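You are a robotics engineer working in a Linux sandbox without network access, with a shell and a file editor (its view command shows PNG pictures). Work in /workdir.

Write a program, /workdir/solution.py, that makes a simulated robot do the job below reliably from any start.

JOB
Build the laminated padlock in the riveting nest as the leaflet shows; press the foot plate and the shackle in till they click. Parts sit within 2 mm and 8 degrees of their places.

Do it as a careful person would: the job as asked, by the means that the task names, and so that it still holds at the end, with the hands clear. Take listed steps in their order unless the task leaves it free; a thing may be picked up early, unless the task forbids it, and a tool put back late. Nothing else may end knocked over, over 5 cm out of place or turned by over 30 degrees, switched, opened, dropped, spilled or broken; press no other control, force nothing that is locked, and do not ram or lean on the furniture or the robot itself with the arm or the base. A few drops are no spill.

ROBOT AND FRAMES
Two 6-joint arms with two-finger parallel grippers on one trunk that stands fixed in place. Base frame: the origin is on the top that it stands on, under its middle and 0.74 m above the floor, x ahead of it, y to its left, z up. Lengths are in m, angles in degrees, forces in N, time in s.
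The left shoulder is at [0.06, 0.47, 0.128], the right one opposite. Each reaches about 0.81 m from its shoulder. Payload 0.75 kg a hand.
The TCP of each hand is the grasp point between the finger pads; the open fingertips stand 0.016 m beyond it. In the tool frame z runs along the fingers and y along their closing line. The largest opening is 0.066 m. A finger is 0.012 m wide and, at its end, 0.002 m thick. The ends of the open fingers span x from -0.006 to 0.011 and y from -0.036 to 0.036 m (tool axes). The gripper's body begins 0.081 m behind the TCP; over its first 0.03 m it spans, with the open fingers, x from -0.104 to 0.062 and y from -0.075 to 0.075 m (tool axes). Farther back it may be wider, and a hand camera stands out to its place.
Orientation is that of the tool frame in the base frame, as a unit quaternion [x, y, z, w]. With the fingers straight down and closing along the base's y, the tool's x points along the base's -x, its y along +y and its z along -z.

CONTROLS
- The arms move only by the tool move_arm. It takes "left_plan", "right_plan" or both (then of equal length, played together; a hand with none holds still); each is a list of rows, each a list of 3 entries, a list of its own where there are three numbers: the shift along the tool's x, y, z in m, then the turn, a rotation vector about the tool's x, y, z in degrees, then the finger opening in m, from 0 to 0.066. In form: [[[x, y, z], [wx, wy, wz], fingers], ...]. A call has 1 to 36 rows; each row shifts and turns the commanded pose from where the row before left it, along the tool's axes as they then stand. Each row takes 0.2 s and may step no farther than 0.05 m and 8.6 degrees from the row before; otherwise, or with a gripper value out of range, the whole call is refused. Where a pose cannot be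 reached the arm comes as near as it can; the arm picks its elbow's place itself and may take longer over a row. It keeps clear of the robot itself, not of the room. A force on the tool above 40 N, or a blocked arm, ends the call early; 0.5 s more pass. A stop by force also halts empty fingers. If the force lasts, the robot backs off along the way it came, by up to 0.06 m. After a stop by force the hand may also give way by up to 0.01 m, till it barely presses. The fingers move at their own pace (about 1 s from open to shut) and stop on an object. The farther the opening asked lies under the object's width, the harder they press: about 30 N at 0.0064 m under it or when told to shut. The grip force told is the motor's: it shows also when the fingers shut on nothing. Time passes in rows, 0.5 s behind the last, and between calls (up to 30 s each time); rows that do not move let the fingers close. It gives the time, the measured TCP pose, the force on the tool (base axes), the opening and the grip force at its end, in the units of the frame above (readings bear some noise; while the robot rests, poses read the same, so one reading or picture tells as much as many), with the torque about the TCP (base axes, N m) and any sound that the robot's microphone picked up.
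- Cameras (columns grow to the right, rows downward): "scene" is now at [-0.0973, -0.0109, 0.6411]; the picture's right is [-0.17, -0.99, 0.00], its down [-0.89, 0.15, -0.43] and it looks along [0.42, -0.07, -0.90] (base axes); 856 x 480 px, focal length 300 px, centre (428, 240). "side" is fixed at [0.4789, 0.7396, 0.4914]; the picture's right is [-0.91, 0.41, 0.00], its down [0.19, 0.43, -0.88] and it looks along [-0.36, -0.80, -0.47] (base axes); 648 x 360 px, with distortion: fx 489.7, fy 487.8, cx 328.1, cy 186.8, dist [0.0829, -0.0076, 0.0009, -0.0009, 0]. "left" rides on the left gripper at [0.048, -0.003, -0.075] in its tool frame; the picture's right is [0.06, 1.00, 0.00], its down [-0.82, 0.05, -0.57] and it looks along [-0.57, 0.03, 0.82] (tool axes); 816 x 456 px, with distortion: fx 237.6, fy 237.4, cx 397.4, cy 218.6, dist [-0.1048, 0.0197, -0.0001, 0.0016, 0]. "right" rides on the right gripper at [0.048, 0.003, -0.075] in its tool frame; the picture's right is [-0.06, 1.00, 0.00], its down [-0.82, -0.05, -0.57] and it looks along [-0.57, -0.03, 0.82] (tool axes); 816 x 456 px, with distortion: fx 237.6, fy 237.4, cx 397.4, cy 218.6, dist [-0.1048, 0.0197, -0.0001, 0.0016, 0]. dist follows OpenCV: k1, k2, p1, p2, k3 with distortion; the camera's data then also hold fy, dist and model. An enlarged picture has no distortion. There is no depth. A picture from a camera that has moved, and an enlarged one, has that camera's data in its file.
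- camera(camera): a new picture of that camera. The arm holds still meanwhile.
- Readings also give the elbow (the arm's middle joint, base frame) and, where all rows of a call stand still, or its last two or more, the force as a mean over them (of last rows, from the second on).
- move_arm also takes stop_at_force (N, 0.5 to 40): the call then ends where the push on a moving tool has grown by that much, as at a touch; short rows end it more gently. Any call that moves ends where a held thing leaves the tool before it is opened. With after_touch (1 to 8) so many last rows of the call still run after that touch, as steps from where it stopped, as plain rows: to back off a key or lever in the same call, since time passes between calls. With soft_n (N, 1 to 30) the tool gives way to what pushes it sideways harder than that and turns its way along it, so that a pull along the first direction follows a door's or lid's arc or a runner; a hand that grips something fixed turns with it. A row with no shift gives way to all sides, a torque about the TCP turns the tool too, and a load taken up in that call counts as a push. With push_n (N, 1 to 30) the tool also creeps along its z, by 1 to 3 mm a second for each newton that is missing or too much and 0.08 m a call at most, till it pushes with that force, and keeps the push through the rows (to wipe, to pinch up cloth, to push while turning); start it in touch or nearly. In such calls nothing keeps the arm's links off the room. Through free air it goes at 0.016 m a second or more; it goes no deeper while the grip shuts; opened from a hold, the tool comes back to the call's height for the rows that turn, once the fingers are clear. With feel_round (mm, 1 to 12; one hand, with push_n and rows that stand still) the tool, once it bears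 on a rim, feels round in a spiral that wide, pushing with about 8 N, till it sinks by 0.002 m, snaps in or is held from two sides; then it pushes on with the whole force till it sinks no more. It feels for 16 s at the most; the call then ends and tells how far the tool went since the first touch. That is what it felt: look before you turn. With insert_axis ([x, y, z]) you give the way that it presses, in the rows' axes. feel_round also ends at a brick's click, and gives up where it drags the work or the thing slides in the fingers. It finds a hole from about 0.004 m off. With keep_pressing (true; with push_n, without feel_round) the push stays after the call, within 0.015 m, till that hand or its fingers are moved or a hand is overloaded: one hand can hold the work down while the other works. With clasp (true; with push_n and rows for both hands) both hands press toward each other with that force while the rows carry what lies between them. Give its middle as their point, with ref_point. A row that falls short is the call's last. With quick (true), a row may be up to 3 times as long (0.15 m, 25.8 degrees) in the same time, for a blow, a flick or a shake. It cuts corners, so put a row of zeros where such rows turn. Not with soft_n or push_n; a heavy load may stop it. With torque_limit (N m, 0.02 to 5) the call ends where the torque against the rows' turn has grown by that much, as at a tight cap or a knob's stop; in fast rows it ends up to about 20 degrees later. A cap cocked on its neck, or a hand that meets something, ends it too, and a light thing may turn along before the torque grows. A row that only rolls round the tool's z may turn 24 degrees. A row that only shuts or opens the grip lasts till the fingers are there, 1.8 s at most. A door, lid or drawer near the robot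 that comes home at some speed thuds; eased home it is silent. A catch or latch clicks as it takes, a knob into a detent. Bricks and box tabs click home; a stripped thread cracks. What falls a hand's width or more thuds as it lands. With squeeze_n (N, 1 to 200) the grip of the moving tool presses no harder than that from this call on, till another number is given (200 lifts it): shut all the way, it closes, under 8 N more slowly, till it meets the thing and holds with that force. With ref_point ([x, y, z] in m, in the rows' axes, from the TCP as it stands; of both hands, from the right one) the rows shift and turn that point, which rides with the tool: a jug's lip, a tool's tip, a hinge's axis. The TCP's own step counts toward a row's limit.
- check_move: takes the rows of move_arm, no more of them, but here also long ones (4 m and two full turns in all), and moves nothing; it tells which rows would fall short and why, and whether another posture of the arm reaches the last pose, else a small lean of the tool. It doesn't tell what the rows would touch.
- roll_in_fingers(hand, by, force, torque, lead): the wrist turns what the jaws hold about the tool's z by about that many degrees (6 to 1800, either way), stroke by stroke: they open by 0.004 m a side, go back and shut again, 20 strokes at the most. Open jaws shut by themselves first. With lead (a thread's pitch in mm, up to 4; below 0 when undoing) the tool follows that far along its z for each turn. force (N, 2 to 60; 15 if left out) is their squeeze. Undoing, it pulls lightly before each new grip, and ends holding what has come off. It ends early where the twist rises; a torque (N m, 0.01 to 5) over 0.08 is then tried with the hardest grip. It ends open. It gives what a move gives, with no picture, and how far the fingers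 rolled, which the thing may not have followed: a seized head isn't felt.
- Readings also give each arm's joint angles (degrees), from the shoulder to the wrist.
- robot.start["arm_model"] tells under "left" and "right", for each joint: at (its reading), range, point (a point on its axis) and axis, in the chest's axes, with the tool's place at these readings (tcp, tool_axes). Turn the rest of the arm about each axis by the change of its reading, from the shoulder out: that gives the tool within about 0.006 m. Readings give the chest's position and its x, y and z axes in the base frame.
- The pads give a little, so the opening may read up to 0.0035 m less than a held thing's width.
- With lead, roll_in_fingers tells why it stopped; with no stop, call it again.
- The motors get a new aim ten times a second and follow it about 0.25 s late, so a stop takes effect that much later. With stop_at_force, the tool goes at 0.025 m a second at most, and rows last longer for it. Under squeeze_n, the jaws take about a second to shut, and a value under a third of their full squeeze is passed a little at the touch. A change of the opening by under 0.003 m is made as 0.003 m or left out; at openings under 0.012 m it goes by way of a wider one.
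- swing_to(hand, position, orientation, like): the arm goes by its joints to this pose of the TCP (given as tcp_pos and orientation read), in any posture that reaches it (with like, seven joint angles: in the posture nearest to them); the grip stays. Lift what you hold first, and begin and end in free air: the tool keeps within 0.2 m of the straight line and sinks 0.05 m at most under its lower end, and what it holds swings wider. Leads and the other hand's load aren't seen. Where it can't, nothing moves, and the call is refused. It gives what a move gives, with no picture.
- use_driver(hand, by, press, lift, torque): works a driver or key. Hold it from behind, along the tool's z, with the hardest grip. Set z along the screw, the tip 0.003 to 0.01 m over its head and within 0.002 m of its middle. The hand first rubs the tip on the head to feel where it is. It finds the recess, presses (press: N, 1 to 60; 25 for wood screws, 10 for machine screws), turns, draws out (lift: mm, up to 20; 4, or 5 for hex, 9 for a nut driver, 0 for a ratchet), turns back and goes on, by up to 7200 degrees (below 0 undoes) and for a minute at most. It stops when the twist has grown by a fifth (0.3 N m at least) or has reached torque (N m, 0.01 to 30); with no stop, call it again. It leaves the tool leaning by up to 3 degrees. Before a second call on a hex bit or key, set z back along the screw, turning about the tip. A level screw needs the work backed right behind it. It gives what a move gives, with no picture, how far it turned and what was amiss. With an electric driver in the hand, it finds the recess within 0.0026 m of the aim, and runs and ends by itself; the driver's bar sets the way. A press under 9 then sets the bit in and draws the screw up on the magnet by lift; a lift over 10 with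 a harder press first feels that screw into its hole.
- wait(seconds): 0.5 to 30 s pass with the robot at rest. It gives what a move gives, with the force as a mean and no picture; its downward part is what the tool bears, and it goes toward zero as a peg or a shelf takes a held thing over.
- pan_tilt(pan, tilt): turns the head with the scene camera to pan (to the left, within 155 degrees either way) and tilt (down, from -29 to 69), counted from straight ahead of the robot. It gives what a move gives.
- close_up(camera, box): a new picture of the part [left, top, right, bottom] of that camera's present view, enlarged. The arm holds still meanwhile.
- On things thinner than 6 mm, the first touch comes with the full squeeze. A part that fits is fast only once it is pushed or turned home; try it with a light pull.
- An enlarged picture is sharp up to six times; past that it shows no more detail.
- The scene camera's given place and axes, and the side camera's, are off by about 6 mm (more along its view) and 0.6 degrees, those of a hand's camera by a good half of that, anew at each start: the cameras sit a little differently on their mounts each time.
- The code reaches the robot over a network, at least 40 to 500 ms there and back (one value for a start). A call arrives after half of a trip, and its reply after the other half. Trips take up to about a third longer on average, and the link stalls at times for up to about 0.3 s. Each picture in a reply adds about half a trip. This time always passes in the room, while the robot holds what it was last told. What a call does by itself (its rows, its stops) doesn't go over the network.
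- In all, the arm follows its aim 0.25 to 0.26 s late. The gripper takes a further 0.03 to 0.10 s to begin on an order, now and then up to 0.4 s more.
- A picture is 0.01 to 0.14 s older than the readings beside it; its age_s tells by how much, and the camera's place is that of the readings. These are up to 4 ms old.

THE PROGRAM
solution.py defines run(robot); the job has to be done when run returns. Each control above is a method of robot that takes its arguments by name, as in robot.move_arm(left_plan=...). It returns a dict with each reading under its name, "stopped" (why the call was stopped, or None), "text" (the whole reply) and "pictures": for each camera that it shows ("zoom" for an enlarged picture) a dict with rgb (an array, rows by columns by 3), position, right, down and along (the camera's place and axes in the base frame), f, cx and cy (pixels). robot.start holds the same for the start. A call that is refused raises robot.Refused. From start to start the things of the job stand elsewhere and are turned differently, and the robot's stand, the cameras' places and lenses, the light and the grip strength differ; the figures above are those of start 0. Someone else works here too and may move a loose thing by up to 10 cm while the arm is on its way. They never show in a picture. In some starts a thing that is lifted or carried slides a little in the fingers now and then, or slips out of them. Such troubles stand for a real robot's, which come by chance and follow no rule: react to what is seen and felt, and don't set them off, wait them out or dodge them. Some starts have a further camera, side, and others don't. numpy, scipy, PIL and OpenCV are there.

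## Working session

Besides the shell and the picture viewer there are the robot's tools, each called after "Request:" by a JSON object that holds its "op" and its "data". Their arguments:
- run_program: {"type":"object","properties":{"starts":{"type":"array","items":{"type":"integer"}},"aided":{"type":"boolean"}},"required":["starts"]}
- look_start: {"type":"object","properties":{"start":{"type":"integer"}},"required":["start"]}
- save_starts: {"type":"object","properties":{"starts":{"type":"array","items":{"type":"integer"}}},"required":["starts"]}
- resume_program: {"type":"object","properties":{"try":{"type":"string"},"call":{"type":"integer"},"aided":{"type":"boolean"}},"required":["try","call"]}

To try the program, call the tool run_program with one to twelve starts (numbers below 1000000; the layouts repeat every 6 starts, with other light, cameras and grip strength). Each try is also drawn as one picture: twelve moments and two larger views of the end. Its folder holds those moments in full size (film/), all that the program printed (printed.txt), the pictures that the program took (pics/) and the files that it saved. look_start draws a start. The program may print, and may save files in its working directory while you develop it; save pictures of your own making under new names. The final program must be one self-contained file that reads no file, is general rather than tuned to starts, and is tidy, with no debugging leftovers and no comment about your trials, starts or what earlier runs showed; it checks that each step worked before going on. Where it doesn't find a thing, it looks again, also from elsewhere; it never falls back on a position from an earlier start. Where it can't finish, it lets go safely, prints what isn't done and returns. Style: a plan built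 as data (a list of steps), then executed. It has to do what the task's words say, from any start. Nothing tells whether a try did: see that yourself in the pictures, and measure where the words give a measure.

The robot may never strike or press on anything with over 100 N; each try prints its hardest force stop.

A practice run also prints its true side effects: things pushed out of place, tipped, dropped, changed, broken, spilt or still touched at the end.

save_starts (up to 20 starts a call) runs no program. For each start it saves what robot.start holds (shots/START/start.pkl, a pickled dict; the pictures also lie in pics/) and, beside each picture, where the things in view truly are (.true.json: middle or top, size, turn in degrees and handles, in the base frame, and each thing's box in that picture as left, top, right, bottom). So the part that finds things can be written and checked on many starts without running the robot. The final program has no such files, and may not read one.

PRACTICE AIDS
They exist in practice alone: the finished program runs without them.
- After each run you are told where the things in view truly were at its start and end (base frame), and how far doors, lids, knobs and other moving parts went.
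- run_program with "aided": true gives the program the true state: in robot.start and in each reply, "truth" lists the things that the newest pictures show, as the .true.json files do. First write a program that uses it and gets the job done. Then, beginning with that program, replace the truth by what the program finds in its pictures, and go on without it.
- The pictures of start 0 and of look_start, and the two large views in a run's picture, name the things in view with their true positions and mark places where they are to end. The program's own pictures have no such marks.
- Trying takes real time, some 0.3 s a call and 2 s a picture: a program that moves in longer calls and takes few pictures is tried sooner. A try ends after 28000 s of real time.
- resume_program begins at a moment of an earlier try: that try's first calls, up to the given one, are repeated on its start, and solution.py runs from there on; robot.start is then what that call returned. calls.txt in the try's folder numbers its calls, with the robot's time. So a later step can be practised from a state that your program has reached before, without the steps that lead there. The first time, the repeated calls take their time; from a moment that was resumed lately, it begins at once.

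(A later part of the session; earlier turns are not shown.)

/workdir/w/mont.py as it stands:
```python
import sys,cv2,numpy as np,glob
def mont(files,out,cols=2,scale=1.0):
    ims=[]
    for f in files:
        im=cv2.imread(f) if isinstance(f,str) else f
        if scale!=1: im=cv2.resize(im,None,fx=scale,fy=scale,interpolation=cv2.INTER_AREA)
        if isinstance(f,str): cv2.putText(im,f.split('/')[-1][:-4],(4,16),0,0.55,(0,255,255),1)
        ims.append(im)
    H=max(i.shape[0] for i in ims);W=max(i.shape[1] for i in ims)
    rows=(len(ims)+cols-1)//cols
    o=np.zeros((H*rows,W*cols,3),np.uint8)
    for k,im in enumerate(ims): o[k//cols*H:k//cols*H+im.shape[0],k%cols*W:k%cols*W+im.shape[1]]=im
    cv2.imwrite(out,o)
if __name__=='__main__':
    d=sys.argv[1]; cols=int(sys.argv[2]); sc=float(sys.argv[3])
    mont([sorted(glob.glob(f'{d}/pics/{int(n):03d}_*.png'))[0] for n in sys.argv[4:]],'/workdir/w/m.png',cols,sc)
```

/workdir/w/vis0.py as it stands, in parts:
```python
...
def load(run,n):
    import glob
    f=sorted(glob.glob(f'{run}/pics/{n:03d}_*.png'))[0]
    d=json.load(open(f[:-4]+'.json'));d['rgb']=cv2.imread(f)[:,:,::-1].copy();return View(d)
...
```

View /workdir/w/m.png

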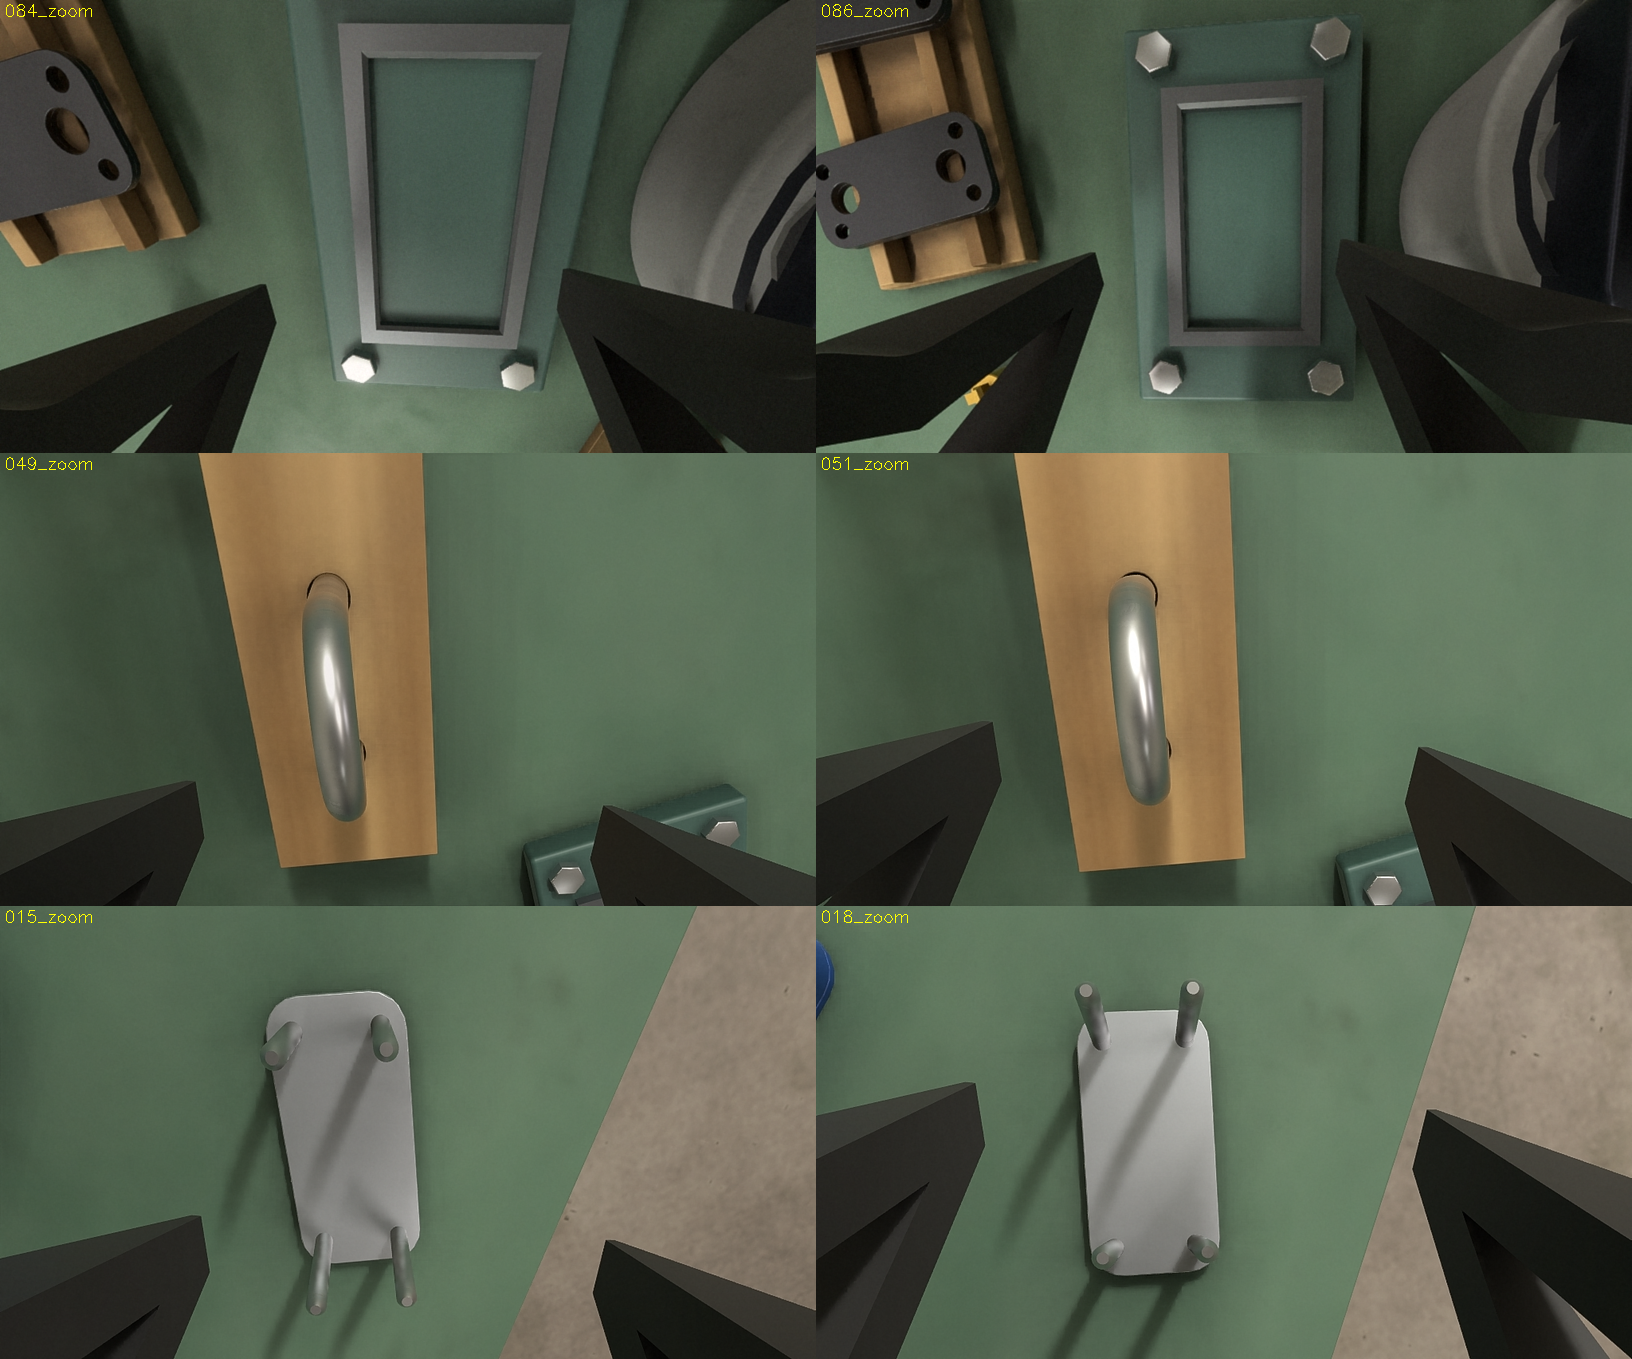

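```bash
cd /workdir && python3 - <<'EOF'
import sys,pickle,json,glob,cv2,numpy as np
sys.path.insert(0,'w')
from mont import mont
ims=[]
for s in range(18):
    st=pickle.load(open(f'shots/{s}/start.pkl','rb'));p=st['pictures']['scene']
    R=np.c_[p['right'],p['down'],p['along']]
    X,Y=np.meshgrid(np.arange(420,-80,-2.),np.arange(460,-460,-2.),indexing='ij')
    d=(np.dstack([X,Y,X*0+10])-np.array(p['position'])*1000)@R
    uv=(d[...,:2]/d[...,2:]*p['f']+[p['cx'],p['cy']]).astype(np.float32)
    o=cv2.remap(p['rgb'],uv,None,cv2.INTER_LINEAR)
    print(s,round(p['f']),np.round(p['position'],3),st['head pan, tilt'],np.median(o[80:200].reshape(-1,3),axis=0),'side' in st['pictures'],[round(st['pictures'][h]['f']) for h in('left','right')],st['pictures']['left']['rgb'].shape,p['rgb'].shape)
    if s<12: ims.append(o[:,:,::-1])
mont(ims,'w/m.png',3)
print(open(glob.glob('shots/0/pics/*scene.true.json')[0]).read()[:1500])
EOF
```

```text
0 300 [-0.097 -0.011  0.641] [-9.8, 64.7] [77. 92. 73.] True [238, 238] (456, 816, 3) (480, 856, 3)
1 299 [-0.104 -0.014  0.637] [-13.3, 68.8] [ 87. 101.  80.] True [238, 238] (456, 816, 3) (480, 856, 3)
2 299 [-0.09   0.005  0.648] [4.1, 59.1] [52. 69. 60.] True [238, 238] (456, 816, 3) (480, 856, 3)
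3 384 [-0.1   -0.006  0.638] [-6.0, 67.1] [ 81. 106.  91.] True [238, 238] (456, 816, 3) (480, 856, 3)
4 325 [-0.097 -0.009  0.641] [-7.8, 64.8] [80. 98. 79.] True [238, 238] (456, 816, 3) (480, 856, 3)
5 314 [-0.101 -0.009  0.638] [-9.0, 67.6] [77. 92. 74.] True [238, 238] (456, 816, 3) (480, 856, 3)
6 305 [-0.104 -0.016  0.637] [-16.2, 68.8] [69. 84. 66.] True [238, 238] (456, 816, 3) (480, 856, 3)
7 375 [-0.097 -0.011  0.641] [-9.6, 64.3] [ 92. 110.  88.] True [238, 238] (456, 816, 3) (480, 856, 3)
8 330 [-0.096  0.005  0.642] [4.3, 64.1] [78. 96. 79.] True [238, 238] (456, 816, 3) (480, 856, 3)
9 321 [-0.102  0.003  0.637] [2.6, 68.8] [78. 93. 71.] True [238, 238] (456, 816, 3) (480, 856, 3)
10 395 [-0.099  0.005  0.639] [4.6, 66.7] [ 83. 101.  83.] True [238, 238] (456, 816, 3) (480, 856, 3)
11 312 [-0.093 -0.004  0.644] [-3.0, 61.8] [ 89. 108.  93.] True [238, 238] (456, 816, 3) (480, 856, 3)
12 370 [-0.097 -0.003  0.64 ] [-2.6, 65.2] [ 94. 115.  93.] True [238, 238] (456, 816, 3) (480, 856, 3)
13 321 [-0.1    0.019  0.64 ] [17.5, 65.3] [ 73. 101.  89.] True [238, 238] (456, 816, 3) (480, 856, 3)
14 295 [-0.095 -0.016  0.638] [-14.0, 63.5] [ 95. 110.  85.] True [238, 238] (456, 816, 3) (480, 856, 3)
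15 313 [-0.098  0.001  0.64 ] [1.0, 65.6] [74. 91. 72.] True [238, 238] (456, 816, 3) (480, 856, 3)
16 305 [-0.102  0.002  0.637] [2.3, 68.5] [ 88. 109.  96.] True [238, 238] (456, 816, 3) (480, 856, 3)
17 313 [-0.098 -0.001  0.64 ] [-1.1, 65.6] [100. 120.  96.] True [238, 238] (456, 816, 3) (480, 856, 3)
{"time_s": 0.0, "things": [{"name": "padlock bumper", "centre": [0.198, 0.227, 0.006], "size": [0.069, 0.037, 0.012], "yaw": 78.0, "tilt": 0, "foot_top_z": [0.0, 0.012], "box": [285, 255, 319, 273]}, {"name": "bore plate", "centre": [0.025, -0.305, 0.02], "size": [0.064, 0.032, 0.004], "yaw": 175.0, "tilt": 0, "foot_top_z": [0.018, 0.022], "box": [543, 278, 565, 309]}, {"name": "bore plate", "centre": [0.034, -0.244, 0.02], "size": [0.064, 0.032, 0.004], "yaw": 170.0, "tilt": 0, "foot_top_z": [0.018, 0.022], "box": [516, 280, 535, 310]}, {"name": "bore plate", "centre": [0.043, -0.182, 0.02], "size": [0.064, 0.032, 0.004], "yaw": 173.0, "tilt": 0, "foot_top_z": [0.018, 0.022], "box": [487, 281, 506, 311]}, {"name": "bore plate", "centre": [0.052, -0.121, 0.02], "size": [0.064, 0.032, 0.004], "yaw": 169.0, "tilt": 0, "foot_top_z": [0.018, 0.022], "box": [459, 282, 475, 312]}, {"name": "latch plate", "centre": [0.26, -0.254, 0.02], "size": [0.064, 0.032, 0.004], "yaw": -167.0, "tilt": 0, "foot_top_z": [0.018, 0.022], "box": [488, 193, 511, 217]}, {"name": "latch plate", "centre": [0.25, -0.193, 0.02], "size": [0.064, 0.032, 0.004], "yaw": -172.0, "tilt": 0, "foot_top_z": [0.018, 0.022], "box": [466, 200, 487, 225]}, {"name": "latch plate", "centre": [0.24, -0.132, 0.02], "size": [0.064, 0.032, 0.004], "yaw": -169.0, "tilt": 0, "foot_top_z": [0.018, 0.022], "box": [442, 208, 463, 233]}, {"name": "shackle plate", "centre": [0.229, -0.071, 0.02], "size": [0.064, 0.032, 0.004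], "ya
```

View /workdir/w/m.png

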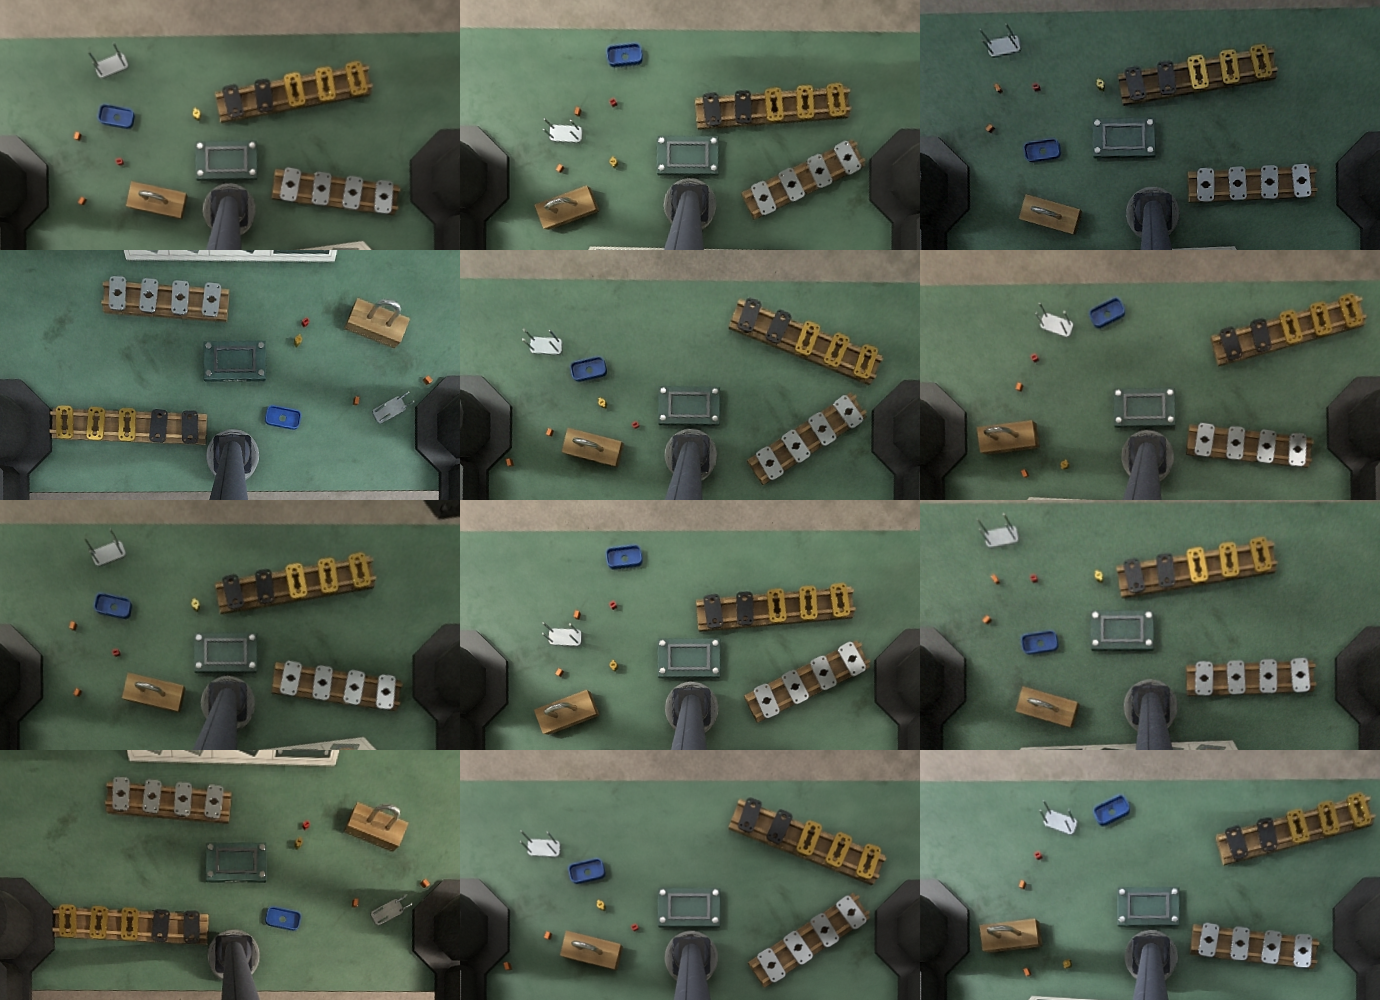

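```bash
cd /workdir && cat runs/003_start0/pics/006_left.json; echo; cat runs/003_start0/pics/007_zoom.json; echo; python3 - <<'EOF'
import pickle,numpy as np
st=pickle.load(open('shots/0/start.pkl','rb'))
print({k:v for k,v in st['pictures']['left'].items() if k!='rgb'})
print(st['arm_model']['right'])
print([k for k in st])
L=pickle.load(open('runs/003_start0/log.pkl','rb'))
print([ (l['n'],l['name']) for l in L[:12]])
print(L[7]['r'].keys(), L[7]['r']['text'], L[7]['r']['pics'])
EOF
python3 w/mont.py runs/009_start1 2 1 5 10 14 20; cp w/m.png w/a.png;  python3 -c "
import sys;sys.path.insert(0,'w')
from mont import mont
mont(['shots/0/pics/000_side.png','shots/3/pics/000_side.png','shots/4/pics/000_side.png','shots/3/pics/000_scene.png','runs/007_start0/pics/006_zoom.png','runs/009_start1/pics/005_zoom.png'],'w/m.png',2)"
```

```text
{"position": [0.2044, 0.2703, 0.1242], "right": [0.9876, -0.157, 0.0037], "down": [-0.1306, -0.8082, 0.5742], "along": [-0.0872, -0.5676, -0.8187], "f": 237.6, "cx": 397.4, "cy": 218.6, "fy": 237.4, "dist": [-0.1048, 0.0197, -0.0001, 0.0016, 0], "model": "radial", "age_s": 0.122}
{"position": [0.2044, 0.2703, 0.1242], "right": [0.9876, -0.157, 0.0036], "down": [-0.1306, -0.8082, 0.5742], "along": [-0.0872, -0.5675, -0.8187], "f": 545.1, "cx": 415.3, "cy": 384.2, "age_s": 0.12}
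{'position': array([0.352 , 0.2669, 0.2872]), 'right': array([-0.0556,  0.9984,  0.0107]), 'down': array([0.8248, 0.0399, 0.5641]), 'along': array([ 0.5628,  0.0402, -0.8257]), 'f': 237.6, 'cx': 397.4, 'cy': 218.6, 'fy': 237.4, 'dist': array([-1.048e-01,  1.970e-02, -1.000e-04,  1.600e-03,  0.000e+00]), 'model': 'radial', 'age_s': 0.133}
{'at': [54.33, 28.82, 0.0, 51.8, 0.17, 100.45, 53.97], 'range': [[-175.0, 175.0], [-104.0, 70.0], [0.0, 0.0], [2.0, 178.0], [-175.0, 175.0], [-105.0, 126.0], [-175.0, 175.0]], 'point': [[0.06, -0.47, -0.048], [0.06, -0.47, 0.0], [0.06, -0.47, 0.0], [0.1748, -0.3101, 0.2342], [0.2898, -0.1498, 0.2668], [0.3474, -0.0697, 0.2831], [0.346, -0.0711, 0.1783]], 'axis': [[0.0, 0.0, 1.0], [-0.8124, 0.5831, 0.0], [0.0, 0.0, 0.0], [-0.8124, 0.5831, 0.0], [0.5753, 0.8015, 0.163], [-0.8127, 0.5827, 0.0029], [-0.0133, -0.0135, -0.9998]], 'slides': [False, False, False, False, False, False, False], 'tcp': [0.3448, -0.0724, 0.0834], 'tool_axes': [[-0.9999, -0.0059, 0.0126], [-0.0061, 0.9999, -0.0134], [-0.0125, -0.0135, -0.9998]]}
['stopped', 'text', 'clock', 'left_tcp_pos', 'left_orientation', 'left_ft_force', 'left_ft_torque', 'left_opening', 'left_grip_force', 'left_joint angles', 'left_elbow', 'right_tcp_pos', 'right_orientation', 'right_ft_force', 'right_ft_torque', 'right_opening', 'right_grip_force', 'right_joint angles', 'right_elbow', 'chest position', 'chest axes', 'head pan, tilt', 'pictures', 'arm_model']
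[(0, 'start'), (1, 'move_arm'), (2, 'move_arm'), (3, 'move_arm'), (4, 'move_arm'), (5, 'camera'), (6, 'close_up'), (7, 'move_arm'), (8, 'close_up'), (9, 'move_arm'), (10, 'move_arm'), (11, 'move_arm')]
dict_keys(['stopped', 'text', 'clock', 'left_tcp_pos', 'left_orientation', 'left_ft_force', 'left_ft_torque', 'left_opening', 'left_grip_force', 'left_joint angles', 'left_elbow', 'right_tcp_pos', 'right_orientation', 'right_ft_force', 'right_ft_torque', 'right_opening', 'right_grip_force', 'right_joint angles', 'right_elbow', "left joints allow a turn about the tool's z of", 'chest position', 'chest axes', 'head pan, tilt', 'truth', 'pics']) clock: 11.9
left_tcp_pos: [0.1933, 0.2183, 0.0482]
left_orientation: [0.751, 0.607, 0.199, -0.167]
left_ft_force: [-2.7, 7.1, 0.1]
left_ft_torque: [-0.17, 0.07, 0.01]
left_opening: 0.0659
left_grip_force: 0.0
left_joint angles: [72.0, 14.2, 0.0, 113.6, -14.4, 79.5, -24.1]
left_elbow: [0.1009, 0.3451, 0.404]
right_tcp_pos: [0.3011, -0.3523, 0.2462]
right_orientation: [0.001, 1.0, 0.006, 0.002]
right_ft_force: [6.4, 3.3, 2.2]
right_ft_torque: [0.08, -0.21, -0.03]
right_opening: 0.0659
right_grip_force: 0.0
right_joint angles: [25.6, -17.4, 0.0, 104.8, 0.5, 92.2, 25.6]
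right_elbow: [0.0299, -0.4841, 0.4321]
left joints allow a turn about the tool's z of: [150.0, -200.0]
chest position: [0.0, -0.0001, 0.1281]
chest axes: [[1.0, 0.0, 0.0], [0.0, 1.0, 0.0], [0.0, 0.0, 1.0]]
head pan, tilt: [-9.8, 64.7] {}
```

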